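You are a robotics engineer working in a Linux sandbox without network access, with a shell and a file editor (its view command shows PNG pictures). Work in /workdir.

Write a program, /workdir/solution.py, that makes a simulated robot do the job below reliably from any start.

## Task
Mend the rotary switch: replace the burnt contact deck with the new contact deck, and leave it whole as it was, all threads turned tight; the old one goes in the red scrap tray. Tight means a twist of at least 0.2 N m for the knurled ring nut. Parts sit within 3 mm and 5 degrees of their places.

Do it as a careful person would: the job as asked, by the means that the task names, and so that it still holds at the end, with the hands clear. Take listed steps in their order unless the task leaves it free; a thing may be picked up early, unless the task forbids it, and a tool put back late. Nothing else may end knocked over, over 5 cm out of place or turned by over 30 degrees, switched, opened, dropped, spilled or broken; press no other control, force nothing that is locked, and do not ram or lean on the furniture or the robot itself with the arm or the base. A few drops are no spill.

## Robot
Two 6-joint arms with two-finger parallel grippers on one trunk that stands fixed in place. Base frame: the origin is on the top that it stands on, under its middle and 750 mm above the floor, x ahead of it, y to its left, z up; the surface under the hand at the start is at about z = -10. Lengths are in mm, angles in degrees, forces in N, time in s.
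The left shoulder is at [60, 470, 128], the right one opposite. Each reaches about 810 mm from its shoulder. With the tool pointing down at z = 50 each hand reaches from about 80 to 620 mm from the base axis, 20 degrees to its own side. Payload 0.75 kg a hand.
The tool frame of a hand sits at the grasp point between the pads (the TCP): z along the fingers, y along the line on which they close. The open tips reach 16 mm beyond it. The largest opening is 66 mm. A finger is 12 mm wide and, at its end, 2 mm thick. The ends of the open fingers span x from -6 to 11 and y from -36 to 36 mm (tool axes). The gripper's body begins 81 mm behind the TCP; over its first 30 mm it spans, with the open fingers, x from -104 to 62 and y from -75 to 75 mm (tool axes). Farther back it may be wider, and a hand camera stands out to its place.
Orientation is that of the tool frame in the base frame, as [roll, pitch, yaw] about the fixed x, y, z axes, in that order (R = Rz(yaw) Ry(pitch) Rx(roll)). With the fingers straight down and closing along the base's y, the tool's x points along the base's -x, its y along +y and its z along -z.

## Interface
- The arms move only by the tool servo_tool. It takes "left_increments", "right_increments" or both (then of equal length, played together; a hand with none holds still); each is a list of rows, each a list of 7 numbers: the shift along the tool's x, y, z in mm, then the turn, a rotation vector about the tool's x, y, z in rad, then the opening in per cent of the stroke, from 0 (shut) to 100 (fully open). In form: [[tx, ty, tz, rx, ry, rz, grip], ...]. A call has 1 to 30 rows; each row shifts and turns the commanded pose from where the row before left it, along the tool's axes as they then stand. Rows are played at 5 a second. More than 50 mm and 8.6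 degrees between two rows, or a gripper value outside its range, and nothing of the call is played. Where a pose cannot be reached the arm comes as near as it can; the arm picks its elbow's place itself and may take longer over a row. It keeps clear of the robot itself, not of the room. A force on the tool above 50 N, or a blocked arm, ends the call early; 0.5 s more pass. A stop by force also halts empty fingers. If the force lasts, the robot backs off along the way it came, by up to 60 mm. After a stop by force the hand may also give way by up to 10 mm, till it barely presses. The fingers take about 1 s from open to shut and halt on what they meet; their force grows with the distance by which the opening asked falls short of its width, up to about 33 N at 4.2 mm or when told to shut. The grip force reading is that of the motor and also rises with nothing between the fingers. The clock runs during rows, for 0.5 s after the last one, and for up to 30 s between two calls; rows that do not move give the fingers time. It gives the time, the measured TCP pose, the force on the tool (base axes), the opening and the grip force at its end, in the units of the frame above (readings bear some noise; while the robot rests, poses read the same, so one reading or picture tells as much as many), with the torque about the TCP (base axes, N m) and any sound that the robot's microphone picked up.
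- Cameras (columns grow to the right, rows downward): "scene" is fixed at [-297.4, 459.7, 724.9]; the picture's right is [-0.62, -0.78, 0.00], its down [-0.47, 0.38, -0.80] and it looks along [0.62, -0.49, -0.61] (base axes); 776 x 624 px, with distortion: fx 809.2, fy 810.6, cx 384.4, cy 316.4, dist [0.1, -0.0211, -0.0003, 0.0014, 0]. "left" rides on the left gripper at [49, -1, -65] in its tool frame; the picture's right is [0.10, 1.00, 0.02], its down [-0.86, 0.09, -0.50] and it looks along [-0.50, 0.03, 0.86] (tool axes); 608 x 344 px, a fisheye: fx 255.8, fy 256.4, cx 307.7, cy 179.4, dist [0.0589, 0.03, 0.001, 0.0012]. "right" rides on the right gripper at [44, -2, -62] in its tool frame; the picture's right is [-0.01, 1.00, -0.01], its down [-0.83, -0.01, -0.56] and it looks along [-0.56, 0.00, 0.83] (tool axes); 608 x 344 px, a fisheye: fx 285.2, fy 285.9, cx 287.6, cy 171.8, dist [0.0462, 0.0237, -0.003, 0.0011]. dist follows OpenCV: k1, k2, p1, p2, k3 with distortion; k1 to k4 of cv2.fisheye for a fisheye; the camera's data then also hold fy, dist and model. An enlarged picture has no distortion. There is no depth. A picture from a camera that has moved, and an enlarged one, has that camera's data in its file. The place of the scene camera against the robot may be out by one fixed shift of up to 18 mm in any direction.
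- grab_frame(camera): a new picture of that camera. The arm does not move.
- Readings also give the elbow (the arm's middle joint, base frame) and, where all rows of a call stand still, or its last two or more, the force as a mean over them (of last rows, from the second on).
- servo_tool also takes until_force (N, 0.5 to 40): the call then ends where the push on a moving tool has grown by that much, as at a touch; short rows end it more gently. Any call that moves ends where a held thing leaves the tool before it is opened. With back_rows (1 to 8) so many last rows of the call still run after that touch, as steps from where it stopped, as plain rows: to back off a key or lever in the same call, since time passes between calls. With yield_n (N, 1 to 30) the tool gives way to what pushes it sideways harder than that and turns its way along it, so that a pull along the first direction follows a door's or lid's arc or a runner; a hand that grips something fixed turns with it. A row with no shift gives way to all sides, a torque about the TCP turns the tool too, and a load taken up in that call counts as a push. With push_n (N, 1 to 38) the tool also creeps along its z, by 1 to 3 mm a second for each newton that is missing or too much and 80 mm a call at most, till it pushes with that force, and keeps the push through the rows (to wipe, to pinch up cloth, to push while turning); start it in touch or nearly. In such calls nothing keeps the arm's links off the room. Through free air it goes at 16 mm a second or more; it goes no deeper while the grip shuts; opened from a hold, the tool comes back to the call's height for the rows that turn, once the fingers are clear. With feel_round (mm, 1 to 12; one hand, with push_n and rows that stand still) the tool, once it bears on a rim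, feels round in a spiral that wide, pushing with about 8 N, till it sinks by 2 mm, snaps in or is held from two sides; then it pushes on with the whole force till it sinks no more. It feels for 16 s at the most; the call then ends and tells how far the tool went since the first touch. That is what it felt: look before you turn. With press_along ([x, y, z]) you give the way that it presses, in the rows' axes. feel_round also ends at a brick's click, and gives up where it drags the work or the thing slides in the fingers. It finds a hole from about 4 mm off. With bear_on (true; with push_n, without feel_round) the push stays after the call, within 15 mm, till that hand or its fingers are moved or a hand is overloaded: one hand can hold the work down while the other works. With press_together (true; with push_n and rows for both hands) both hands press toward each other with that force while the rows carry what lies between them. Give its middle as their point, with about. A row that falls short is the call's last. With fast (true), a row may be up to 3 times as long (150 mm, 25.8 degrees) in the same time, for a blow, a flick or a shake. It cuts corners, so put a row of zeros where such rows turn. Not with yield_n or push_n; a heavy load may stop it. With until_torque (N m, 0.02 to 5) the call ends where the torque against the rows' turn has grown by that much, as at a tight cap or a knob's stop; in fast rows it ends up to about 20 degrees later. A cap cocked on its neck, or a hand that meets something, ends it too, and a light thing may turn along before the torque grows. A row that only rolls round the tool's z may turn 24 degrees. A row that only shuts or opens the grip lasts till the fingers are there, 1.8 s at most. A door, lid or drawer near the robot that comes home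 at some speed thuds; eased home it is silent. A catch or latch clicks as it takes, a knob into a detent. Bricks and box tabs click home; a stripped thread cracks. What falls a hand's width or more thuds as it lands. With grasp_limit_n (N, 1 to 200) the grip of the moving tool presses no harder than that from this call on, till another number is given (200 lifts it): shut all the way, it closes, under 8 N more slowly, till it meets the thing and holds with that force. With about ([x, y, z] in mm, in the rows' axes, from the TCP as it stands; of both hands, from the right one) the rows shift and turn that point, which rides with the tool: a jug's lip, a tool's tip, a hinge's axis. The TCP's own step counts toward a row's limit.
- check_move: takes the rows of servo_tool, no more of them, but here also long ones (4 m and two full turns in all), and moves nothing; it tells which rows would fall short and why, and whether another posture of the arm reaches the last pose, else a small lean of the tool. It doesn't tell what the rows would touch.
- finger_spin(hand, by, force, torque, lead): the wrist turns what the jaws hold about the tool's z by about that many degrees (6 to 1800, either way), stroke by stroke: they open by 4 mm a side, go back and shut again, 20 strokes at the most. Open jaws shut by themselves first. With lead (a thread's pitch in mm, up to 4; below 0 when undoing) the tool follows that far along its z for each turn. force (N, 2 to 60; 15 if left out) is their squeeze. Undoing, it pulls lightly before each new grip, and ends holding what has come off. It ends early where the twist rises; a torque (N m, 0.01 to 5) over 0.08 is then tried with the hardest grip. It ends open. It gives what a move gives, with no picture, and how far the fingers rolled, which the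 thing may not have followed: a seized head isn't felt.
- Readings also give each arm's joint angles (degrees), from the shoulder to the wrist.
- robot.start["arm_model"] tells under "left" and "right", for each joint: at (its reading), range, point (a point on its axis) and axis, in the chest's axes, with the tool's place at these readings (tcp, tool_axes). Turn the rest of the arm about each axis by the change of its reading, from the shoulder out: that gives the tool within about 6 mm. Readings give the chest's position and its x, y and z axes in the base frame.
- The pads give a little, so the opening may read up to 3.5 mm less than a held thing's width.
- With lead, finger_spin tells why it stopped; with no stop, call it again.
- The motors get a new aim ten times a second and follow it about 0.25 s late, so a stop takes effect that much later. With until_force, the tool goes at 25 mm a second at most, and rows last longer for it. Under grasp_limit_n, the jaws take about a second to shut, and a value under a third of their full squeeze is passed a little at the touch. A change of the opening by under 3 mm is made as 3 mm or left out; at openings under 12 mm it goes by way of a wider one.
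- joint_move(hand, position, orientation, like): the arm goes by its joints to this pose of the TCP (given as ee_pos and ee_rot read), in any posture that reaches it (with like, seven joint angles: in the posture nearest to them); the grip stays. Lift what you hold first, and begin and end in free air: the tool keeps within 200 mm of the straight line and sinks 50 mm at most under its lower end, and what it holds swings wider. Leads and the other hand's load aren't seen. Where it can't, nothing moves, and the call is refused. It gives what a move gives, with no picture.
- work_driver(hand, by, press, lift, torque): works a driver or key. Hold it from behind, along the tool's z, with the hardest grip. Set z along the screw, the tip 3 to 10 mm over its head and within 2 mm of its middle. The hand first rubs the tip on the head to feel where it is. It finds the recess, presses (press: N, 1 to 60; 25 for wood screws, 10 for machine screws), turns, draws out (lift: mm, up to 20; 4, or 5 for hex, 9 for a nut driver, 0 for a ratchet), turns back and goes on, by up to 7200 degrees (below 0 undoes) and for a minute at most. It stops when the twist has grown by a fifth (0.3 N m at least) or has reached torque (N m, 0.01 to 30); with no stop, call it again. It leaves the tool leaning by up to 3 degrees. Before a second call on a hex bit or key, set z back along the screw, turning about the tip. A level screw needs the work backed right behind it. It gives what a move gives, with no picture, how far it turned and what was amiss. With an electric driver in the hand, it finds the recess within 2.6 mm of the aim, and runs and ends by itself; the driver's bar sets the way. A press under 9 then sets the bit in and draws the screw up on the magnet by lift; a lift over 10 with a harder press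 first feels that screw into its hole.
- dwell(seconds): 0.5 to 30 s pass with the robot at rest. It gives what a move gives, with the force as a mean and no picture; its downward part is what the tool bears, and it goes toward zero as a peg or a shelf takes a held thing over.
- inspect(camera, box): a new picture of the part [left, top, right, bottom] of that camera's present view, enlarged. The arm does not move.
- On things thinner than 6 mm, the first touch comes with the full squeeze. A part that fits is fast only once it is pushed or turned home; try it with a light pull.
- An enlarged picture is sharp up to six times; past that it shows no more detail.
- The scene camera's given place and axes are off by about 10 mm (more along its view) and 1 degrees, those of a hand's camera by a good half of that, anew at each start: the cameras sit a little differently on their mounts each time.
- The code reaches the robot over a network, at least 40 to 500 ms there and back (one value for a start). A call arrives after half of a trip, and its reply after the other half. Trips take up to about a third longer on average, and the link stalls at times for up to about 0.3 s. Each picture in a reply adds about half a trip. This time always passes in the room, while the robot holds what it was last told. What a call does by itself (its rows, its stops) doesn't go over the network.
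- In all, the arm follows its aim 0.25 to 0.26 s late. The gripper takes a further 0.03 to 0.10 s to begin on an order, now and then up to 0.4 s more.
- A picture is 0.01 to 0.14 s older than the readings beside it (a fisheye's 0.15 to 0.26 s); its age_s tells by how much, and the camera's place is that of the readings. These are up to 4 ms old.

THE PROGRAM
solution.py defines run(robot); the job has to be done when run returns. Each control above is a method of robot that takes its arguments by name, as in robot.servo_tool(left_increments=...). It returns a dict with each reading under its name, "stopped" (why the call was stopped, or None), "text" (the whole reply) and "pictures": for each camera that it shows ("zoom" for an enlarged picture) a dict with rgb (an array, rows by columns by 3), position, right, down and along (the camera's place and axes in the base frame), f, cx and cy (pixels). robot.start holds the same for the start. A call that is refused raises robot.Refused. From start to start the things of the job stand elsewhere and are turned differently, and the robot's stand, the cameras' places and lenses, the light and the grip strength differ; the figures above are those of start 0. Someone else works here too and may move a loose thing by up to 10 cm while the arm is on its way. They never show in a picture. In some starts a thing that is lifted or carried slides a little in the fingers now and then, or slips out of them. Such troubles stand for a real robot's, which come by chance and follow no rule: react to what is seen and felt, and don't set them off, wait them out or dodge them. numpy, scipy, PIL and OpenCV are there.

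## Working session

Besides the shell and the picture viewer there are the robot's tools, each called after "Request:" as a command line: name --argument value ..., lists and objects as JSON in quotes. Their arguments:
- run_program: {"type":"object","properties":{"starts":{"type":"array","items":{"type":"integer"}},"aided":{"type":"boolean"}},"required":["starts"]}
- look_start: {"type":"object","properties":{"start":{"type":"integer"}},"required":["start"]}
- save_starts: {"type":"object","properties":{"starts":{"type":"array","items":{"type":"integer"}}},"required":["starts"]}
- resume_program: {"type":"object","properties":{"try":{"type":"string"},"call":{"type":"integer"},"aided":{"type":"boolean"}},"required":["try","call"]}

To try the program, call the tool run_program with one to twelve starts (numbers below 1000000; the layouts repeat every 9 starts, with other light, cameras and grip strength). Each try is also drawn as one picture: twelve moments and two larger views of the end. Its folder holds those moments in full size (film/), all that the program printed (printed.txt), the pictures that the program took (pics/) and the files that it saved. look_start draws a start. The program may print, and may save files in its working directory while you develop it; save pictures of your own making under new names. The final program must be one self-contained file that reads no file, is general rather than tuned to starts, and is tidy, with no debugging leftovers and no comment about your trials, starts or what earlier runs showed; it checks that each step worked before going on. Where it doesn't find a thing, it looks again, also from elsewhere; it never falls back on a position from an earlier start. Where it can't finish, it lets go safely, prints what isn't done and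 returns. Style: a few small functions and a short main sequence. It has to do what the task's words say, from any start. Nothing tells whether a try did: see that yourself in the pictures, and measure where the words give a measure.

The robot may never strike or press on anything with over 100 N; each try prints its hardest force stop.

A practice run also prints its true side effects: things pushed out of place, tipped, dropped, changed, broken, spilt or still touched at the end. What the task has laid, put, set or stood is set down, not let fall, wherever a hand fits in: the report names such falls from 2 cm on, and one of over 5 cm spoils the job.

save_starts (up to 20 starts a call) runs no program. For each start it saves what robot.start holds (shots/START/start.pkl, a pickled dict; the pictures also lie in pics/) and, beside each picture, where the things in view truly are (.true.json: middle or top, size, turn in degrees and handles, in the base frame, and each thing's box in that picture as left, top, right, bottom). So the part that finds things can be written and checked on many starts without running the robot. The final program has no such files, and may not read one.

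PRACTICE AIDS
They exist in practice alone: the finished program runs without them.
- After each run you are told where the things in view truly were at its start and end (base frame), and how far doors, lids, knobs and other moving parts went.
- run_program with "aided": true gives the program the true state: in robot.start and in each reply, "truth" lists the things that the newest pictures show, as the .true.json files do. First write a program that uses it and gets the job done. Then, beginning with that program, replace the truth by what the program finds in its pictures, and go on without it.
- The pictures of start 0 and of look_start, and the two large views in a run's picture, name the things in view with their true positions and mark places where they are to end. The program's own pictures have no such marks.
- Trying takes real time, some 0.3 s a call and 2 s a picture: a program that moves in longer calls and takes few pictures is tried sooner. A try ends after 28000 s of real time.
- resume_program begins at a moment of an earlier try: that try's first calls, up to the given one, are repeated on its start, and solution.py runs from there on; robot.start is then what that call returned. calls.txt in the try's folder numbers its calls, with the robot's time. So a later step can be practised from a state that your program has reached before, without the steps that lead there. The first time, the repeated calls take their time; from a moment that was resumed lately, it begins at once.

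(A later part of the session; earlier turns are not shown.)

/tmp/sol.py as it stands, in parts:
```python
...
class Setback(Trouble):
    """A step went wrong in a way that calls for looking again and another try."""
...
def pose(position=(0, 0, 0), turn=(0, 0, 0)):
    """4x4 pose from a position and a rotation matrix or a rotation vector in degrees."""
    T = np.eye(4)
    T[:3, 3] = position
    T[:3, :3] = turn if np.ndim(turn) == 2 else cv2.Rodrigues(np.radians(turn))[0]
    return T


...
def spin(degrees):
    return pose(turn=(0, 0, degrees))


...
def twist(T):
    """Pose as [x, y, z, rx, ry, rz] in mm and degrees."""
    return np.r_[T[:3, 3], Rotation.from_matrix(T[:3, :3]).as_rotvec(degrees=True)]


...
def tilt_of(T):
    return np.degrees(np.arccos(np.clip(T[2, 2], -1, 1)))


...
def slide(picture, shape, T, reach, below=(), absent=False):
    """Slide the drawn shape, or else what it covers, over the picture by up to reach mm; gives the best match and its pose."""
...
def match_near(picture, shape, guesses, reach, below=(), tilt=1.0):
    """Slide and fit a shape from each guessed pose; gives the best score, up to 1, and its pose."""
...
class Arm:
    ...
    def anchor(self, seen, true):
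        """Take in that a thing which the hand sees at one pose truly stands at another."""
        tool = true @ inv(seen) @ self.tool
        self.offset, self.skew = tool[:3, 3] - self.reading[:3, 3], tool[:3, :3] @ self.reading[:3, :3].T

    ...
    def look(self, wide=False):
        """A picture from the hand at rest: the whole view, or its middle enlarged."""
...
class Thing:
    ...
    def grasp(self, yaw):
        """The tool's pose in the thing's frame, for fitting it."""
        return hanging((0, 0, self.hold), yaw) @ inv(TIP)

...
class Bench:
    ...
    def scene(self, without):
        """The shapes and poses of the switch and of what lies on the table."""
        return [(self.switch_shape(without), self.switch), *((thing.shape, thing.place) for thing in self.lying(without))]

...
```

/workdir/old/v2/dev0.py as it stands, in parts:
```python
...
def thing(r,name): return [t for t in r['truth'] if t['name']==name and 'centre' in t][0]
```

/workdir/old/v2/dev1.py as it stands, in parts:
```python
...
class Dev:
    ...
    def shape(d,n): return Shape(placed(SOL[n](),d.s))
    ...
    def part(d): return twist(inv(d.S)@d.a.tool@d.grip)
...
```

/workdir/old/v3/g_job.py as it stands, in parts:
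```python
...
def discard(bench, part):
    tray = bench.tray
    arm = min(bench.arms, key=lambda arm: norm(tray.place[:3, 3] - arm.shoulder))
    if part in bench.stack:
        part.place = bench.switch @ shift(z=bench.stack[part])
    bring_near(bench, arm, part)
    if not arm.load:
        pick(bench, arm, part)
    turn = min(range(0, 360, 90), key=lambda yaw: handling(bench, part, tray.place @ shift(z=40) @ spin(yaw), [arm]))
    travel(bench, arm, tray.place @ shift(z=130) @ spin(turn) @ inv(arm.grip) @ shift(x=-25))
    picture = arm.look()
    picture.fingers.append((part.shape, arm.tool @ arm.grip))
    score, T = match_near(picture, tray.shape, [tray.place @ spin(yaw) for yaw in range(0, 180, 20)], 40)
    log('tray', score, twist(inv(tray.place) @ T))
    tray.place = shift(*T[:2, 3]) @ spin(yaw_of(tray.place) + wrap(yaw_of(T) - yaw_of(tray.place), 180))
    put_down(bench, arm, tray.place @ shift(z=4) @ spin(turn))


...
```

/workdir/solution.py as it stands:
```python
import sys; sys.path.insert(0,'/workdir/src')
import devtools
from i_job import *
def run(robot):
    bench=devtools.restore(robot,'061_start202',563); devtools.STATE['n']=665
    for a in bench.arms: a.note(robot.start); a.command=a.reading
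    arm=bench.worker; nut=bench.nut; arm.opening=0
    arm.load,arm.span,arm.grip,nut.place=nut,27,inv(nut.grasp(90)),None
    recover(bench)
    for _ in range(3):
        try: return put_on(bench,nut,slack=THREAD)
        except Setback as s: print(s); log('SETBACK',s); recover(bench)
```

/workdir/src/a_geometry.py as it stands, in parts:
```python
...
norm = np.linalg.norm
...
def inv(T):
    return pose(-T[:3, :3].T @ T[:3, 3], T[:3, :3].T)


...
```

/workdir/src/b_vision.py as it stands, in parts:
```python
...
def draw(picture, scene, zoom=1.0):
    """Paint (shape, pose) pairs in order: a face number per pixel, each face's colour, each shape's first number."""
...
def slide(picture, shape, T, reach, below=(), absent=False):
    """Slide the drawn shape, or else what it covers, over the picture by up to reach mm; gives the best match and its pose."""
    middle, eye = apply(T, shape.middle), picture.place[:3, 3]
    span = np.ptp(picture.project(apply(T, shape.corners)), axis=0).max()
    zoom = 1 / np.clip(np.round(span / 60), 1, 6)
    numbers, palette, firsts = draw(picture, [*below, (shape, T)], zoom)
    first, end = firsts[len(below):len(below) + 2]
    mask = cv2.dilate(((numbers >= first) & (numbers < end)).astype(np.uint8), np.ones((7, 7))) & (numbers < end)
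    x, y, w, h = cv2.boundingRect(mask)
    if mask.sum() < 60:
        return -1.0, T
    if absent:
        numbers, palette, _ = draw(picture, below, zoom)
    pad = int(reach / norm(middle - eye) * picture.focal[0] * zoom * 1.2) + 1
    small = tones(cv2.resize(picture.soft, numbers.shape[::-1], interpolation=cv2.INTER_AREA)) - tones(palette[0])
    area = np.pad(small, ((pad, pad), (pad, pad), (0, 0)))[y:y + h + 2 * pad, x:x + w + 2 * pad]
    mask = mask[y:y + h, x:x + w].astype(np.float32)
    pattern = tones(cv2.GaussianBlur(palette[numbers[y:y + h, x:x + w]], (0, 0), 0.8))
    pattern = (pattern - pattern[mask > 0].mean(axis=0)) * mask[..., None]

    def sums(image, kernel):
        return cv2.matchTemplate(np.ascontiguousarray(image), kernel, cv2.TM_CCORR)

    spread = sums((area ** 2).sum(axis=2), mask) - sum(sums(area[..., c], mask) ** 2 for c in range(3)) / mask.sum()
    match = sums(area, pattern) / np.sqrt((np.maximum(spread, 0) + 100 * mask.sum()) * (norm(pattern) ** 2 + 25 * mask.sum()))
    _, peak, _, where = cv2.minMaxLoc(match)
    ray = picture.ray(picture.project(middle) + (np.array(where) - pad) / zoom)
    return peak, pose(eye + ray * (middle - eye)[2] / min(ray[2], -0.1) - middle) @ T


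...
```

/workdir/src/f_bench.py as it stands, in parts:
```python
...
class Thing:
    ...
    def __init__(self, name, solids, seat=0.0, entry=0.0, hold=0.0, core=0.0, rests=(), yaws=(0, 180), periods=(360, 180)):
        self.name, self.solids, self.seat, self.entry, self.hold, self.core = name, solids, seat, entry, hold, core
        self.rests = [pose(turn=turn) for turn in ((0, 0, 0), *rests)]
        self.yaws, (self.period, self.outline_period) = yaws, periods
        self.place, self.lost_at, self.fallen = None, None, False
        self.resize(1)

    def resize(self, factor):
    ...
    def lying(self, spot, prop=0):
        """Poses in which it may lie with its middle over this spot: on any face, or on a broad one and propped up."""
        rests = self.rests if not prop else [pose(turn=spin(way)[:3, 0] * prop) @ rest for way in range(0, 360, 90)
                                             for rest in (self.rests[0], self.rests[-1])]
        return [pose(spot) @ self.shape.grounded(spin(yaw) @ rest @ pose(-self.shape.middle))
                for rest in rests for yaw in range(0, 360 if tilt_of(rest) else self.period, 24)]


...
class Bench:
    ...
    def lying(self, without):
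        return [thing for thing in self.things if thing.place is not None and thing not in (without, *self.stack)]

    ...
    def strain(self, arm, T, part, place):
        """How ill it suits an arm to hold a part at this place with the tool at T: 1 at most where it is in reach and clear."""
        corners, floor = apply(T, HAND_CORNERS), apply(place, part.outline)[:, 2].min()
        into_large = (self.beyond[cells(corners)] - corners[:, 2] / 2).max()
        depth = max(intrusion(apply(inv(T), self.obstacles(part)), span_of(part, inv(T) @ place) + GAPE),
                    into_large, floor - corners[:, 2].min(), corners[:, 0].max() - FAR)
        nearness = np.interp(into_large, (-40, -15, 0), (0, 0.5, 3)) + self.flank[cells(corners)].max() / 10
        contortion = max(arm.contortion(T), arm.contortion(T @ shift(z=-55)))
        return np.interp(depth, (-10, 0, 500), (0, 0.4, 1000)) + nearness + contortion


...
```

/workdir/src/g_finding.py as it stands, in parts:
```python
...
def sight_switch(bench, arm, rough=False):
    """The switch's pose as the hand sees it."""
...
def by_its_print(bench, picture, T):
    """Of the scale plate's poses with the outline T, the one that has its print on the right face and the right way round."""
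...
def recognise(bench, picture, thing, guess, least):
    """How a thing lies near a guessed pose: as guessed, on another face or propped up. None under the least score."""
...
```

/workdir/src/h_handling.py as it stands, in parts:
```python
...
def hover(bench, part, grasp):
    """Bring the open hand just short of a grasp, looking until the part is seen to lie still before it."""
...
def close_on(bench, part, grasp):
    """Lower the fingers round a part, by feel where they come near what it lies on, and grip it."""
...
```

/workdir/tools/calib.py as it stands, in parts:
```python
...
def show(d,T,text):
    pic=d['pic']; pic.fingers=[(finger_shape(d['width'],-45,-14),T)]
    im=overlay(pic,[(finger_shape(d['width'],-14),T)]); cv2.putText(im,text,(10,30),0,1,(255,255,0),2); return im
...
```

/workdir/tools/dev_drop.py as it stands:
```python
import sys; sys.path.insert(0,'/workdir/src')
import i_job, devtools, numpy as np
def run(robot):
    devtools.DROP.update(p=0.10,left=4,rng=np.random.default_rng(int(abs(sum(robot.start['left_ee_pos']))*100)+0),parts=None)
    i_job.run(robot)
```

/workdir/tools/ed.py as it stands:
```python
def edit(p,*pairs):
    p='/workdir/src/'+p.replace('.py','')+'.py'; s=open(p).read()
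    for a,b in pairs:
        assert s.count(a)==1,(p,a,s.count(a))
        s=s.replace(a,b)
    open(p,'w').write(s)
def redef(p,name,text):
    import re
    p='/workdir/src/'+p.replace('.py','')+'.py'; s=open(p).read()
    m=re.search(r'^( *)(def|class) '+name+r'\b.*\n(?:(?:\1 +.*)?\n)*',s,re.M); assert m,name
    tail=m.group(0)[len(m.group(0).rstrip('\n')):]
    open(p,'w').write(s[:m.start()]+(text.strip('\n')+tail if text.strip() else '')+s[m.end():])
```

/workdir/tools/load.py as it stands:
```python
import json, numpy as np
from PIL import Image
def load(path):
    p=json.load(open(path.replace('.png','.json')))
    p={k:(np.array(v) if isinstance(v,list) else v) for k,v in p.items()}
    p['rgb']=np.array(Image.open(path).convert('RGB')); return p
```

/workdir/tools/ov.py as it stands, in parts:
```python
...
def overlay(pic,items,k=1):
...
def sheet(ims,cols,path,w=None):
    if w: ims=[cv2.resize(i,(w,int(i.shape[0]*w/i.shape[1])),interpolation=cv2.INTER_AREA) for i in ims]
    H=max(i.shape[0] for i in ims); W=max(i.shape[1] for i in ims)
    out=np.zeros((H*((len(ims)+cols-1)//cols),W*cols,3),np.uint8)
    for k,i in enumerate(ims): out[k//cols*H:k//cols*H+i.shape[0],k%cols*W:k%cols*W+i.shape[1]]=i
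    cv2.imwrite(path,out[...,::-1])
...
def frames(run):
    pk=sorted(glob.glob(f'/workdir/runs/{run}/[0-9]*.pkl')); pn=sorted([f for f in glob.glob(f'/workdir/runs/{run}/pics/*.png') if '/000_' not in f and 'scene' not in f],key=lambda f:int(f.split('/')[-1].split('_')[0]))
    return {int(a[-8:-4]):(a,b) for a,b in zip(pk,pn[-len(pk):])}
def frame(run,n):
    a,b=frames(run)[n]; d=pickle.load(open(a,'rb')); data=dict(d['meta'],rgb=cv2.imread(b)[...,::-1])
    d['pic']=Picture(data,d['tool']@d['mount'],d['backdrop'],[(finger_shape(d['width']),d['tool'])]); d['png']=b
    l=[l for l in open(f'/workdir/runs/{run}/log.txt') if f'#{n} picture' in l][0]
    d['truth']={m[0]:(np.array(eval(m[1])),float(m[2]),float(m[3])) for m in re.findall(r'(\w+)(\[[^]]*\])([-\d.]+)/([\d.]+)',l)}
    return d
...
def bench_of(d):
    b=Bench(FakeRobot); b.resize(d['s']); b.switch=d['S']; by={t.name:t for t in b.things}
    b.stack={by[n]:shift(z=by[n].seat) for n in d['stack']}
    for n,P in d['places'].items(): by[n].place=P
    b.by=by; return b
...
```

Request:
resume_program --try "060_start202" --call 665 --aided true

```text
start 202: the program ran to its end; ended at 1058 s after 70 calls; force stops 0; side effects: none; picture: runs/062_start202/film.png
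truly, at the start (base frame, mm): new contact deck middle [176.0, -25.0, 2.0], turned -53.0 degrees; scale plate middle [240.0, 93.0, 66.0], turned -76.0 degrees; knurled ring nut middle [240.0, 93.0, 77.0], turned 163.0 degrees; pointer knob middle [240.0, 94.0, 97.0], turned -76.0 degrees; burnt contact deck middle [240.0, 93.0, 54.0], turned -76.0 degrees; red scrap tray top [369.0, -160.0, -2.0], turned -91.0 degrees; switch leaflet middle [440.0, 226.0, 132.0], turned -71.0 degrees; red scrap tray middle [369.0, -160.0, 5.0], turned -91.0 degrees
truly, at the end (base frame, mm): new contact deck middle [239.0, 93.0, 54.0], turned -76.0 degrees; scale plate middle [240.0, 93.0, 66.0], turned -77.0 degrees; knurled ring nut middle [232.0, 216.0, -1.0], turned 130.0 degrees; pointer knob middle [243.0, 246.0, 8.0], turned -103.0 degrees; burnt contact deck middle [368.0, -168.0, 6.0], turned 178.0 degrees; red scrap tray top [369.0, -160.0, -2.0], turned -91.0 degrees; switch leaflet middle [440.0, 226.0, 132.0], turned -71.0 degrees; red scrap tray middle [369.0, -160.0, 5.0], turned -91.0 degrees
the ring nut is not where it was
the ring nut is not where it was
the ring nut is not where it was
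```

```bash
cd /workdir; grep -av "^      #" runs/062_start202/log.txt | cut -c1-220; cat tools/ov.py; sed -n 140,242p src/g_finding.py
```

```text
LOST ring nut [174.33 194.04 162.37 106.55 144.89  -0.31]
     glide [ 0.06  0.15 -0.16 -0.09  0.24  0.08] miss [-1.19  0.29 -0.2  -0.17 -0.16  0.02] [ 0.06  0.1  -0.15 -0.16 -0.13  0.09] lead [-0.04 -0.5   0.22  0.24 -0.05 -0.07  0.11  1.13  0.43  0.14  0.29  0.16]
     glide [-0.37  0.74 -0.72  0.52  1.08 -0.43] miss [ 0.46  0.35 -5.65 -0.6  -1.07  0.17] [ 0.07 -0.97 -0.17  0.14 -0.07  0.16] lead [-0.07  0.42 -0.02 -0.25  0.24 -0.07  0.16  1.09  0.34  0.21  0.19  0.19]
lead ring nut [174.33 194.04   0.  ] left 0.06
     glide [ 0.11 -0.72 -1.8  -0.2   2.34  0.29] miss [-1.33  0.82  0.96 -0.07  0.24 -0.12] [-0.08  0.45 -0.27 -0.09  0.05  0.05] lead [-0.08 -0.25  0.08  0.19 -0.02 -0.04  0.11  1.12  0.45  0.14  0.29  0.16]
     glide [ 0.26 -0.78  0.07  0.15  0.43  0.84] miss [-0.03 -0.41  2.9  -0.39  0.69 -0.33] [ 0.31  0.66 -0.02 -0.24  0.1   0.66] lead [0.09 0.12 0.07 0.06 0.04 0.33 0.12 1.12 0.44 0.13 0.3  0.16]
  strangers [228. 212.   0.] [464. -28.   0.] [272. 244.   0.] [544.   0.   0.]
lead ring nut [228. 212.   0.] left 0.16
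     glide [-0.25  0.5  -0.41 -0.29  0.07 -0.03] miss [ 0.55  0.34 -4.07 -0.66 -0.73 -0.23] [-0.03 -0.86 -0.01 -0.19 -0.1   0.28] lead [ 0.07 -0.41  0.06 -0.06 -0.02  0.52  0.12  1.07  0.45  0.14  0.3   0.15]
  seen ring nut 0.75 [ 1.98  3.19 -1.95  0.23 -0.16 89.85]
  seen more (0,) 0.76 [229.98 215.19  -1.95] 0.25
pick left ring nut -60.0 20.0 3.91 [229.98 215.19  -1.95   0.23  -0.16  89.85]
     glide [ 13.45   5.59  12.55 -20.89 -18.52  18.4 ] miss [ 0.92  1.59 -0.86  0.25 -0.19  0.74] [ 0.42 -0.36  0.38 -0.26 -0.06 -0.2 ] lead [ 0.37 -0.41  0.34 -0.25 -0.06  0.37  0.13  1.07  0.46  0.14  0.3   0.15]
  seen ring nut 0.35 [ 3.65 -0.64 -2.25  0.34  0.29 88.82]
  seen more (0,) 0.33 [230.63 218.85  -4.19] 0.18
  seen more (20, 45) 0.37 [230.63 218.85  -4.19] 0.18
SETBACK the ring nut is not where it was
     glide [-11.72 -15.75  -5.3   23.25   8.01 -28.78] miss [ 1.1   0.58 -0.88  0.11  0.1  -0.03] [ 0.14 -0.23  0.06  0.1   0.04  0.15] lead [ 0.37 -0.41  0.34 -0.25 -0.06  0.37  0.13  1.07  0.46  0.14  0.3   0.15]
     glide [-0.1  -0.8   0.75  0.13 -1.17 -0.12] miss [-0.22  0.   -1.39 -0.3  -0.37 -0.03] [-0.1  -0.3   0.01  0.13 -0.17 -0.16] lead [-0.07  0.42 -0.02 -0.25  0.24 -0.07  0.16  1.09  0.34  0.21  0.19  0.19]
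lead ring nut [229.98 215.19  -0.  ] left 0.17
     glide [-0.06 -1.5  -3.56  0.02  4.95  0.18] miss [-0.85 -1.2  -0.77 -0.09  0.1  -0.  ] [-0.24  0.24 -0.39  0.1   0.24 -0.26] lead [ 0.2  -0.22  0.06 -0.17  0.11  0.18  0.14  1.06  0.48  0.14  0.31  0.15]
     glide [-0.05 -1.14  0.47 -0.22  0.09  0.11] miss [-1.29  1.15  0.35 -0.09 -0.06  0.01] [-0.02  0.27 -0.18 -0.04 -0.19 -0.03] lead [ 0.19 -0.04 -0.05 -0.2  -0.01  0.17  0.14  1.06  0.47  0.14  0.3   0.15]
  strangers [224. 208.   0.] [448. -36.   0.] [264. 236.   0.] [248. -60.   0.]
lead ring nut [224. 208.   0.] left 0.14
     glide [ 2.37  0.27 -0.19  0.03 -0.38  5.59] miss [ 0.18 -0.33 -2.73 -0.21 -0.25 -0.63] [ 0.06 -0.39 -0.18 -0.07  0.24  0.74] lead [ 0.22 -0.24 -0.14 -0.23  0.11  0.55  0.14  1.02  0.48  0.14  0.29  0.15]
  seen ring nut 0.75 [  5.54   7.21  -2.1    0.07  -0.4  179.75]
  seen more (0,) 0.75 [229.54 215.21  -2.1 ] 0.26
pick left ring nut -150.0 20.0 4.12 [229.54 215.21  -2.1    0.07  -0.4  179.75]
     glide [ 13.46   5.6   12.57 -20.71 -18.5   18.63] miss [ 0.32  2.06 -1.99  0.05  0.01  0.44] [ 0.25 -0.54  0.27  0.07  0.27 -0.31] lead [ 0.4  -0.24  0.05 -0.19  0.3   0.32  0.15  1.02  0.49  0.13  0.28  0.15]
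  seen ring nut 0.35 [ -0.99  -3.55  -2.4   -0.04  -0.76 179.21]
  seen more (0,) 0.36 [230.54 218.77  -4.48] 0.24
  seen more (20, 45) 0.39 [230.75 218.78  -4.62] 1.72
SETBACK the ring nut is not where it was
     glide [-11.77 -16.04  -5.35  23.54   8.21 -29.2 ] miss [ 0.2   1.33  0.17  0.33  0.2  -0.03] [-0.07 -0.45  0.52  0.2  -0.41 -0.1 ] lead [ 0.4  -0.24  0.05 -0.19  0.3   0.32  0.15  1.02  0.49  0.13  0.28  0.15]
     glide [-0.13 -0.24  0.22  0.17 -0.35 -0.15] miss [-0.55  0.51 -1.09 -0.29 -0.47  0.11] [ 0.   -0.25  0.03  0.09 -0.32  0.08] lead [-0.07  0.42 -0.02 -0.25  0.24 -0.07  0.16  1.09  0.34  0.21  0.19  0.19]
lead ring nut [229.54 215.21  -0.  ] left 0.17
     glide [-0.12 -1.57 -3.26  0.13  4.49  0.08] miss [-1.6  -0.96 -0.91  0.23  0.1  -0.  ] [-0.37 -0.02 -0.14  0.09 -0.06 -0.38] lead [ 0.14 -0.25 -0.05 -0.12  0.25  0.04  0.16  1.02  0.49  0.14  0.28  0.15]
     glide [-0.21 -1.07  0.47 -0.17 -0.03 -0.17] miss [-0.32  0.89  1.14  0.01  0.03 -0.4 ] [-0.1   0.21  0.04 -0.01 -0.21  0.29] lead [ 0.08 -0.11 -0.02 -0.13  0.11  0.22  0.16  1.02  0.49  0.14  0.28  0.12]
  strangers [224. 208.   0.] [448. -36.   0.] [264. 236.   0.]
lead ring nut [224. 208.   0.] left 0.14
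     glide [ 2.26  0.37 -0.11 -0.01 -0.35  5.69] miss [ 0.07 -1.31 -1.68 -0.01  0.06 -0.34] [ 0.25 -0.17 -0.19 -0.04  0.39  0.62] lead [ 0.2  -0.2  -0.02 -0.15  0.31  0.52  0.18  1.01  0.49  0.14  0.26  0.17]
  seen ring nut 0.76 [  5.69   7.15  -2.33   0.07  -0.37 179.58]
  seen more (0,) 0.75 [229.69 215.15  -2.33] 0.24
pick left ring nut -150.0 20.0 4.49 [229.69 215.15  -2.33   0.07  -0.37 179.58]
     glide [ 13.23   5.47  12.75 -20.71 -18.63  18.4 ] miss [-1.63  1.17 -1.77  0.47 -0.09  0.41] [-0.   -0.72  0.45 -0.27 -0.13 -0.36] lead [ 0.2  -0.2   0.31 -0.34  0.21  0.27  0.18  1.01  0.5   0.14  0.26  0.16]
  seen ring nut 0.33 [ -1.08  -3.66  -1.86   0.32   0.35 -90.48]
  seen more (0,) 0.33 [230.79 218.81  -4.18] 0.19
  seen more (20, 45) 0.34 [230.79 218.81  -4.18] 0.19
SETBACK the ring nut is not where it was
     glide [-11.62 -16.29  -5.07  23.03   8.04 -28.57] miss [ 2.38 -0.54 -2.23  0.53  0.2   0.13] [ 0.3  -0.36 -0.07  0.19 -0.11  0.14] lead [ 0.2  -0.2   0.31 -0.34  0.21  0.27  0.18  1.01  0.5   0.14  0.26  0.16]
     glide [-0.07 -0.36  0.33  0.09 -0.52 -0.08] miss [-0.01  0.44 -0.31 -0.28 -0.47  0.1 ] [ 0.02 -0.33  0.25  0.08 -0.46  0.11] lead [-0.07  0.42 -0.02 -0.25  0.24 -0.07  0.16  1.09  0.34  0.21  0.19  0.19]
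import sys; sys.path[:0]=['/workdir/src','/workdir/tools']
from d_search import *
from load import load
import pickle,glob,time
np.set_printoptions(precision=2,suppress=True,linewidth=200)
def overlay(pic,items,k=1):
    im=cv2.resize(pic.soft.astype(np.uint8),None,fx=k,fy=k,interpolation=cv2.INTER_CUBIC)
    for i,(sh,T) in enumerate(items):
        e,al,px,n,st=visible_edges(pic,sh,T,items[:i],items[i+1:])
        if not len(e): continue
        o,c=seek_steps(pic,px,n,st,3)
        for p,oo,cc in zip(px,o,c):
            cv2.circle(im,tuple(np.round(((p+.5)*k-.5)*16).astype(int).tolist()),14,(0,255,0) if abs(oo)<1.3 and cc>.3 else (255,0,255),-1,shift=4)
    return im
def sheet(ims,cols,path,w=None):
    if w: ims=[cv2.resize(i,(w,int(i.shape[0]*w/i.shape[1])),interpolation=cv2.INTER_AREA) for i in ims]
    H=max(i.shape[0] for i in ims); W=max(i.shape[1] for i in ims)
    out=np.zeros((H*((len(ims)+cols-1)//cols),W*cols,3),np.uint8)
    for k,i in enumerate(ims): out[k//cols*H:k//cols*H+i.shape[0],k%cols*W:k%cols*W+i.shape[1]]=i
    cv2.imwrite(path,out[...,::-1])
from i_job import *
import re
def frames(run):
    pk=sorted(glob.glob(f'/workdir/runs/{run}/[0-9]*.pkl')); pn=sorted([f for f in glob.glob(f'/workdir/runs/{run}/pics/*.png') if '/000_' not in f and 'scene' not in f],key=lambda f:int(f.split('/')[-1].split('_')[0]))
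    return {int(a[-8:-4]):(a,b) for a,b in zip(pk,pn[-len(pk):])}
def frame(run,n):
    a,b=frames(run)[n]; d=pickle.load(open(a,'rb')); data=dict(d['meta'],rgb=cv2.imread(b)[...,::-1])
    d['pic']=Picture(data,d['tool']@d['mount'],d['backdrop'],[(finger_shape(d['width']),d['tool'])]); d['png']=b
    l=[l for l in open(f'/workdir/runs/{run}/log.txt') if f'#{n} picture' in l][0]
    d['truth']={m[0]:(np.array(eval(m[1])),float(m[2]),float(m[3])) for m in re.findall(r'(\w+)(\[[^]]*\])([-\d.]+)/([\d.]+)',l)}
    return d
class FakeRobot: start=pickle.load(open('/workdir/shots/0/start.pkl','rb'))
def bench_of(d):
    b=Bench(FakeRobot); b.resize(d['s']); b.switch=d['S']; by={t.name:t for t in b.things}
    b.stack={by[n]:shift(z=by[n].seat) for n in d['stack']}
    for n,P in d['places'].items(): by[n].place=P
    b.by=by; return b
def crop(im,pic,P,k,r):
    c=((pic.project(np.array(P,float))+.5)*k).astype(int); im=np.pad(im,((r,r),(r,r),(0,0))); return im[c[1]:c[1]+2*r,c[0]:c[0]+2*r]
    return turned[np.argmax(figures)] if margins.mean() > 0.04 else hidden


def could_show(bench, picture, thing, T):
    """Whether a thing at T could be seen: it lies neither behind the spindle nor behind the fingers."""
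    middle = apply(T, thing.shape.middle)
    line = apply(inv(bench.switch), np.linspace(middle, picture.place[:3, 3]))
    hidden = middle[2] < bench.deck.seat and (np.abs(line) < (15, 15, bench.knob.entry)).all(axis=1).any()
    covered = thing is not bench.tray and in_sight(picture, apply(T, thing.outline)).mean() < 0.55
    return not hidden and not covered


def recognise(bench, picture, thing, guess, least):
    """How a thing lies near a guessed pose: as guessed, on another face or propped up. None under the least score."""
    shape, below = thing.shape, bench.scene(thing)
    spot = np.r_[apply(guess, shape.middle)[:2], apply(guess, shape.corners)[:, 2].min()]
    turned = [pose(spot) @ spin(yaw) @ pose(-spot) @ guess for yaw in range(0, thing.period, 30)]
    score, T = match_near(picture, shape, turned, 40, below)
    log('  seen', thing.name, score, twist(inv(guess) @ T))
    for props, enough in (((0,), 0.84), ((20, 45), 0.68)):
        if score < enough and thing is not bench.tray:
            guesses = [T for prop in props for T in thing.lying(spot, prop)]
            other, otherwise = match_near(picture, shape, guesses, 40, below, 3 + props[0])
            score, T = (other, otherwise) if other > score + 0.03 else (score, T)
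            log('  seen more', props, other, T[:3, 3], tilt_of(T))
    in_the_open = bench.beyond[cells(apply(T, shape.middle))] < 5
    return T if score > (least if in_the_open else 0.72) and could_show(bench, picture, thing, T) else None


def look_at(bench, arm, part):
    """Look from close by where a part lies."""
    if part in bench.stack:
        return arm.anchor(sight_switch(bench, arm), bench.switch)
    was, picture = part.place, arm.look()
    part.place, part.lost_at = recognise(bench, picture, part, was, 0.49), was[:3, 3] * (1, 1, 0)
    if part.place is None:
        raise Setback(f"the {part.name} is not where it was")
    if part is bench.plate:
        part.place = by_its_print(bench, picture, part.place)
    period = part.period if tilt_of(part.place) < 30 else part.outline_period
    part.place = min((part.place @ spin(yaw) for yaw in range(0, 360, period)), key=lambda T: norm(T - was))


def strangers(bench, thing, pictures):
    """The spots nearest to where a thing was lost at which the pictures show something unknown on the table."""
    spots = []
    for picture in pictures:
        pixels, known = picture.project(GRID), draw(picture, bench.scene(thing))[0] > 0
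        table = picture.shows(pixels) & ~known[picture.index(pixels)] & (bench.beyond < 0) & (norm(GRID, axis=-1) > 56)
        for spot in blobs(bare_table(picture, table) | (distances(table) < 10), thing.shape.radius):
            if spot[0] > 0 and norm(spot) < FAR and all(norm(spot - other) > 30 for other in spots):
                spots.append(spot)
    log('  strangers', *spots)
    return sorted(spots, key=lambda spot: norm(spot - thing.lost_at))[:8]


def look_over(bench, thing, spot):
    """Bring an open hand high over a spot, its camera on the side away from the switch; None if neither gets there."""
    x, y = bench.switch[:2, 3] - spot[:2]
    views = [(abs(turn) / 90, hanging((*spot[:2], 175), np.degrees(np.arctan2(y, x)) + turn) @ shift(x=45))
             for turn in range(-150, 181, 30)]
    cost, arm, T = min(((cost + bench.strain(arm, T, thing, pose(spot)), arm, T) for cost, T in views for arm in bench.arms),
                       key=lambda view: view[0])
    log('lead', thing.name, spot, arm.side, cost)
    if cost > 30:
        return None
    retire(bench, bench.other(arm))
    travel(bench, arm, T)
    arm.open_to(66)
    return arm


def leads(bench, thing):
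    """Spots where a lost thing may be: where something unknown covers the table, or on what is known."""
    beside = apply(bench.switch, [(0, -45, 6), (48, 0, 6), (0, 45, 6), (-48, 0, 6), (0, 0, thing.seat)])
    hiding = sorted([*beside, *(T[:3, 3] for _, T in bench.scene(thing)[1:])], key=lambda spot: norm(spot - thing.lost_at))
    arm = look_over(bench, thing, thing.lost_at)
    at_once = strangers(bench, thing, [arm.look(wide=True)] if arm else [])
    yield from [spot for spot in at_once + hiding if norm(spot - thing.lost_at) < 135]
    for yaws in SCANS:
        yield from strangers(bench, thing, [picture for _, picture in scan(bench, yaws)])
    yield from hiding


def search(bench, thing):
    """Look from above at one lead after another until a lost thing shows."""
    thing.place = None
    for spot in leads(bench, thing):
        arm = look_over(bench, thing, spot)
        thing.place = recognise(bench, arm.look(), thing, pose(spot), 0.61) if arm else None
        if thing.place is not None:
            return
    raise Trouble(f"the {thing.name} is nowhere to be seen")


def locate(bench, thing):
    """Find a thing again that has gone from where it was."""
    if thing in bench.stack:
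        thing.place = bench.switch @ bench.stack[thing]
    if thing.place is None and thing is not bench.tray and norm(thing.lost_at - bench.switch[:3, 3]) < 60:
        find_on_spindle(bench, thing)
    if thing.place is None:
        search(bench, thing)
```

```bash
cd /workdir; grep -a "picture" runs/062_start202/log.txt | cut -c1-40 | head -4; cat > /tmp/t.py <<'E'
import sys; sys.path.insert(0,'/workdir/tools')
from ov import *
F=sorted(frames('062_start202')); print(F)
ims=[]
for n in F[1:3]:
    d=frame('062_start202',n); b=bench_of(d); pic=d['pic']
    for rep in range(2):
        g=pose((230,215,0)); below=b.scene(b.nut)
        s,T=match_near(pic,b.nut.shape,[g],40,below)
        print(n,s,T[:3,3],fit(pic,b.nut.shape,T,np.ones(6),below)[0],slide(pic,b.nut.shape,T,1,below)[0],slide(pic,b.nut.shape,T,8,below,absent=True)[0])
        ims.append(overlay(pic,[*below,(b.nut.shape,T)]))
        b.knob.place=recognise(b,pic,b.knob,b.knob.place,0.5); print(twist(b.knob.place))
sheet(ims,2,'/tmp/a.png')
E
python /tmp/t.py
```

```text
      #677 picture deck[239.0, 93.0, 54.
      #682 picture deck[239.0, 93.0, 54.
      #687 picture deck[239.0, 93.0, 54.
      #699 picture deck[239.0, 93.0, 54.
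[677, 682, 687, 699, 703, 708, 720, 724, 729]
682 0.7266796064578881 [230.28 213.61  -6.22] 0.8813559322033898 0.5550541281700134 0.43949687480926514
  seen knob 0.8 [-5.61 -0.29 -4.81  0.41 -0.36 32.59]
  seen more (0,) 0.82 [240.08 243.9   -6.81] 0.36
[ 240.08  243.9    -6.81   -0.41    0.07 -102.28]
682 0.8288320434295525 [230.29 213.71  -6.04] 0.8983050847457628 0.7593590021133423 0.00041763903573155403
  seen knob 0.81 [ 0.6   0.38 -2.26  0.18 -0.    0.07]
  seen more (0,) 0.83 [240.31 243.23  -9.07] 0.26
[ 240.31  243.23   -9.07   -0.28   -0.1  -102.2 ]
687 0.3096943392640069 [232.77 220.39  -7.35] 0.8666666666666667 0.6312656998634338 0.7961397171020508
  seen knob 0.82 [-9.94 -4.22 -4.39 -0.46  0.23 35.23]
  seen more (0,) 0.84 [240.36 249.74  -6.35] 1.09
[240.36 249.74  -6.35  -0.16   1.23 -99.63]
687 0.791356106411736 [232.75 220.38  -7.33] 0.8285714285714286 0.7242216467857361 0.645744264125824
  seen knob 0.85 [-1.46  1.1  -0.95  0.89  0.62 -1.23]
[ 241.67  251.01   -7.31    1.02    0.92 -100.87]
```

View /tmp/a.png

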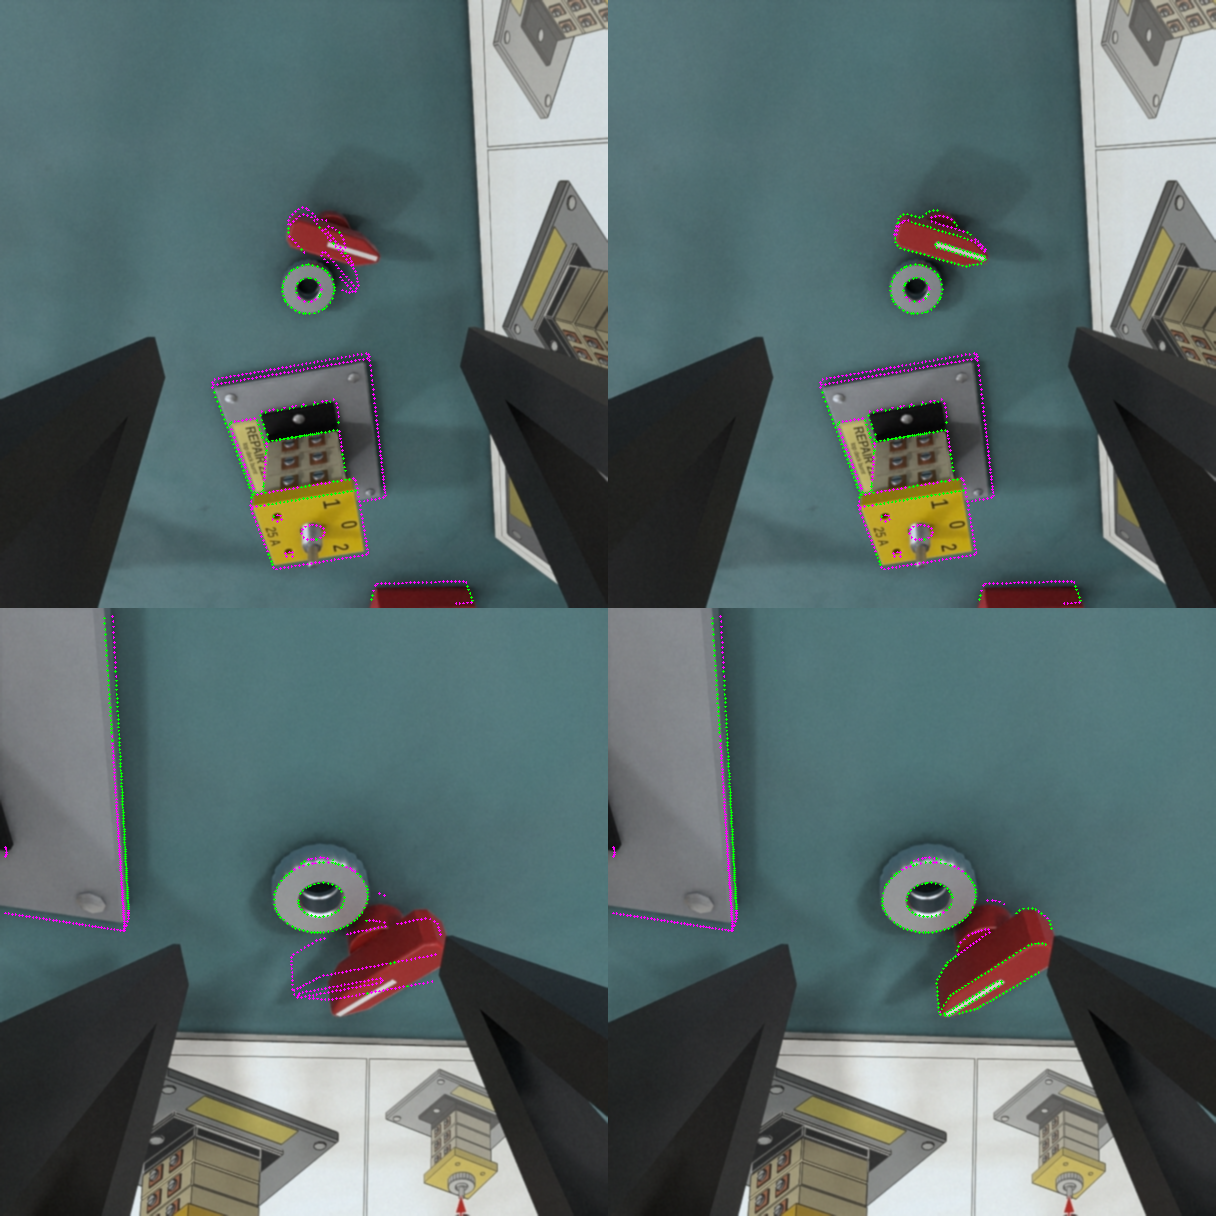

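```bash
cd /workdir/tools; python - <<'E'
from ed import edit, redef
edit('b_vision.py', ("""    if mask.sum() < 60:
        return -1.0, T
    if absent:
        numbers, palette, _ = draw(picture, below, zoom)
""","""    if absent:
        numbers, palette, _ = draw(picture, below, zoom)
    if mask.sum() < 60 or absent and np.mean(numbers[mask > 0] > 0) < 0.35:
        return -1.0, T
"""))
redef('g_finding.py','look_at','''
def seen_again(bench, picture, part, least):
    """How a part lies now near its last place, turned as nearly as may be as it was; None if it doesn't show."""
    T = recognise(bench, picture, part, part.place, least)
    if T is None:
        return None
    if part is bench.plate:
        T = by_its_print(bench, picture, T)
    period = part.period if tilt_of(T) < 30 else part.outline_period
    return min((T @ spin(yaw) for yaw in range(0, 360, period)), key=lambda T: norm(T - part.place))


def note_neighbours(bench, picture, part, spot):
    """Correct the places of the other parts close to this spot, since a fall may have knocked them."""
    for other in bench.lying(part):
        if bench.tray not in (part, other) and norm((other.place[:3, 3] - spot)[:2]) < part.shape.radius + other.shape.radius + 15:
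            T = seen_again(bench, picture, other, 0.68)
            other.place = other.place if T is None else T


def look_at(bench, arm, part):
    """Look from close by where a part lies."""
    if part in bench.stack:
        return arm.anchor(sight_switch(bench, arm), bench.switch)
    picture, part.lost_at = arm.look(), part.place[:3, 3] * (1, 1, 0)
    note_neighbours(bench, picture, part, part.lost_at)
    part.place = seen_again(bench, picture, part, 0.49)
    if part.place is None:
        raise Setback(f"the {part.name} is not where it was")
''')
edit('g_finding.py', ("""        thing.place = recognise(bench, arm.look(), thing, pose(spot), 0.61) if arm else None
        if thing.place is not None:
            return
""","""        if arm:
            picture = arm.look()
            note_neighbours(bench, picture, thing, spot)
            thing.place = recognise(bench, picture, thing, pose(spot), 0.61)
        if thing.place is not None:
            return
"""),
("""        if bench.tray not in (part, other) and norm((other.place[:3, 3] - spot)[:2]) < part.shape.radius + other.shape.radius + 15:
""","""        gap = norm(other.place[:2, 3] - spot[:2]) - part.shape.radius - other.shape.radius
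        if gap < 15 and bench.tray not in (part, other):
"""))
edit('f_bench.py', ("        self.place, self.lost_at, self.fallen = None, None, False\n",
"        self.place, self.lost_at, self.fallen = None, None, False\n        self.tried = []  # the tool's poses in the grasps that have been tried since it was last held\n"),
("        return np.interp(depth, (-10, 0, 500), (0, 0.4, 1000)) + nearness + contortion\n",
"        failures = sum(norm(twist(inv(tried) @ T)) < 25 for tried in part.tried)\n        return np.interp(depth, (-10, 0, 500), (0, 0.4, 1000)) + nearness + contortion + 2 * failures\n"))
E
sed -n 90,150p ../src/h_handling.py
```

```text
def bite(part, grip):
    """How far a part reaches in between the fingers."""
    return TIP[2, 3] - apply(grip, part.outline)[:, 2].min()


def hover(bench, part, grasp):
    """Bring the open hand just short of a grasp, looking until the part is seen to lie still before it."""
    arm, depth = grasp.arm, bite(part, inv(grasp.pose))
    retire(bench, bench.other(arm))
    arm.open_to(span_of(part, inv(grasp.pose)) + 2 * GAPE)
    travel(bench, arm, part.place @ grasp.pose @ shift(z=-depth - 36))
    for _ in range(5):
        look_at(bench, arm, part)
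        if bench.strain(arm, part.place @ grasp.pose, part, part.place) > grasp.cost + 8:
            raise Setback(f"the {part.name} calls for another grasp")
        short = part.place @ grasp.pose @ shift(z=-depth - 13)
        if norm(twist(inv(arm.tool) @ short)) < 7:
            return arm.reach(short @ shift(z=5), 1.5)
        travel(bench, arm, short)
        arm.reach(short, 3)
    raise Setback(f"the hand doesn't get over the {part.name}")


def close_on(bench, part, grasp):
    """Lower the fingers round a part, by feel where they come near what it lies on, and grip it."""
    arm, goal, span = grasp.arm, part.place @ grasp.pose, span_of(part, inv(grasp.pose))
    gap = apply(goal @ TIP, [(-5, 0, 0), (5, 0, 0)])[:, 2].min() - apply(part.place, part.outline)[:, 2].min()
    by_feel = 10 if grasp.cost > 1.5 else 2.5 if gap < 2.5 else 0
    arm.open_to(span + GAPE)
    arm.reach(shift(z=by_feel) @ goal, 1.2)
    if by_feel:
        arm.creep(goal[2, 3] - (3 if gap < 1 and part not in bench.stack else -0.5), 3)
    arm.open_to(0)
    log('  gripped', arm.width, span, twist(inv(arm.tool) @ goal))
    if not arm.spans(span):
        raise Setback(f"the fingers missed the {part.name}")
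    x, _, z = (inv(arm.tool) @ goal)[:3, 3]
    arm.load, arm.grip, arm.span, part.place = part, shift(x, 0, z) @ inv(grasp.pose), span, None


def pick(bench, part, grasp):
    """Grip a part, on the table or on the spindle, lift it clear and see how it is held."""
    arm = grasp.arm
    log('pick', arm.side, part.name, heading(grasp.pose), tilt_of(grasp.pose @ DOWN), grasp.cost, twist(part.place))
    if grasp.cost > 40:
        raise Trouble(f"no hand can get at the {part.name}")
    hover(bench, part, grasp)
    close_on(bench, part, grasp)
    if part in bench.stack:
        draw_off(bench, arm, part)
    else:
        arm.glide(shift(z=20) @ arm.tool)
    check_hold(bench, arm)


def draw_off(bench, arm, part):
    """Pull the gripped part straight up until it is off the spindle."""
    if not arm.creep(arm.tool[2, 3] + 8, 32 if part is bench.knob else 15):
        let_go(arm)
        raise Setback(f"the {part.name} doesn't come off")
    arm.rise(bench.knob.entry - apply(bench.stack.pop(part), part.outline)[:, 2].min())
```

```bash
cd /workdir/tools; python - <<'E'
from ed import edit, redef
edit('h_handling.py', ("""    hover(bench, part, grasp)
    close_on(bench, part, grasp)
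""","""    part.tried.append(part.place @ grasp.pose)
    hover(bench, part, grasp)
    close_on(bench, part, grasp)
    part.tried.clear()
"""), ("> grasp.cost + 8:", "> grasp.cost + 10:"))
E
cd ..
```

```text
(no output)
```

Request:
resume_program --try "060_start202" --call 665 --aided true

```text
start 202: the program ran to its end; ended at 1020 s after 73 calls; force stops 0; side effects: none; picture: runs/063_start202/film.png
truly, at the start (base frame, mm): new contact deck middle [176.0, -25.0, 2.0], turned -53.0 degrees; scale plate middle [240.0, 93.0, 66.0], turned -76.0 degrees; knurled ring nut middle [240.0, 93.0, 77.0], turned 163.0 degrees; pointer knob middle [240.0, 94.0, 97.0], turned -76.0 degrees; burnt contact deck middle [240.0, 93.0, 54.0], turned -76.0 degrees; red scrap tray top [369.0, -160.0, -2.0], turned -91.0 degrees; switch leaflet middle [440.0, 226.0, 132.0], turned -71.0 degrees; red scrap tray middle [369.0, -160.0, 5.0], turned -91.0 degrees
truly, at the end (base frame, mm): new contact deck middle [239.0, 93.0, 54.0], turned -76.0 degrees; scale plate middle [240.0, 93.0, 66.0], turned -77.0 degrees; knurled ring nut middle [240.0, 93.0, 81.0], turned -134.0 degrees; pointer knob middle [243.0, 246.0, 8.0], turned -103.0 degrees; burnt contact deck middle [368.0, -168.0, 6.0], turned 178.0 degrees; red scrap tray top [369.0, -160.0, -2.0], turned -91.0 degrees; switch leaflet middle [440.0, 226.0, 132.0], turned -71.0 degrees; red scrap tray middle [369.0, -160.0, 5.0], turned -91.0 degrees
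```

```bash
cd /workdir; grep -av "^      #\|glide" runs/063_start202/log.txt | cut -c1-160 | head -30; cp tools/dev_drop.py solution.py
```

```text
LOST ring nut [174.33 194.04 162.37 106.55 144.89  -0.31]
lead ring nut [174.33 194.04   0.  ] left 0.06
  strangers [228. 212.   0.] [464. -28.   0.] [272. 244.   0.] [544.   0.   0.]
lead ring nut [228. 212.   0.] left 0.16
  seen knob 0.83 [-5.7  -1.29 -0.99  0.2  -0.33 32.57]
  seen more (0,) 0.83 [239.47 244.65  -2.98] 0.49
  seen ring nut 0.84 [ 1.86  3.04 -2.07  0.22  0.02  0.85]
  switch 0.89 [ 0.29 -0.24 -0.12 -0.22  0.53  0.  ]
pick left ring nut -90.0 0.0 0.67 [229.86 215.04  -2.07   0.22   0.02   0.85]
  seen knob 0.82 [-0.94 -0.01  0.42  0.5   0.45  0.84]
  seen more (0,) 0.87 [240.36 245.05  -3.04] 1.85
  seen ring nut 0.81 [  0.57   0.26  -0.65  -0.29  -0.51 179.34]
  seen more (0,) 0.81 [230.42 215.31  -2.72] 0.57
  seen knob 0.82 [ 0.8   0.21 -0.37  0.14 -2.32 -0.02]
  seen more (0,) 0.81 [240.41 244.21  -3.4 ] 3.3
  seen ring nut 0.78 [  0.41   0.28   0.08   0.32  -0.28 -91.74]
  seen more (0,) 0.78 [230.82 215.6   -2.64] 0.79
     creep [229.83 213.44  13.88] [ 2.9 -3.7 13. ] 5.4
  gripped 28.6 28.28 [-0.08 -0.72  0.43  0.31  0.25 -0.27]
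  held ring nut 0.93 moved [ 0.16 -0.3  -0.76 -0.13  0.12 -0.  ] in tool [ 1.61  0.16 17.19] w 28.6
  held ring nut 0.93 moved [ 0.02 -0.2   0.24 -0.22 -0.04  0.  ] in tool [ 1.82  0.13 16.95] w 28.1
  held ring nut 0.93 moved [-0.    0.18 -0.21  0.27 -0.03  0.  ] in tool [ 1.64  0.13 17.16] w 28.1
  try 0 [0. 0.] [ 0.38  0.2  91.33  0.06  0.09  0.2 ]
     creep [239.93  95.04 106.18] [ 1.5 -2.8  5.2] 5.4
     creep [240.53  94.84 104.08] [0.1 0.9 3.5] 5.4
     creep [240.73  95.24 102.78] [-2.   5.5  4.4] 5.4
     creep [240.93  95.04 101.08] [ 2.3 -0.6  4.7] 5.4
     creep [240.53  95.34  98.08] [ 1.8 -1.8  5.9] 5.4
     creep [240.63  95.74  97.08] [0.8 2.4 7.9] 5.4
     creep [240.63  95.64  96.98] [ 2.8 -3.4 14.7] 5.4
```

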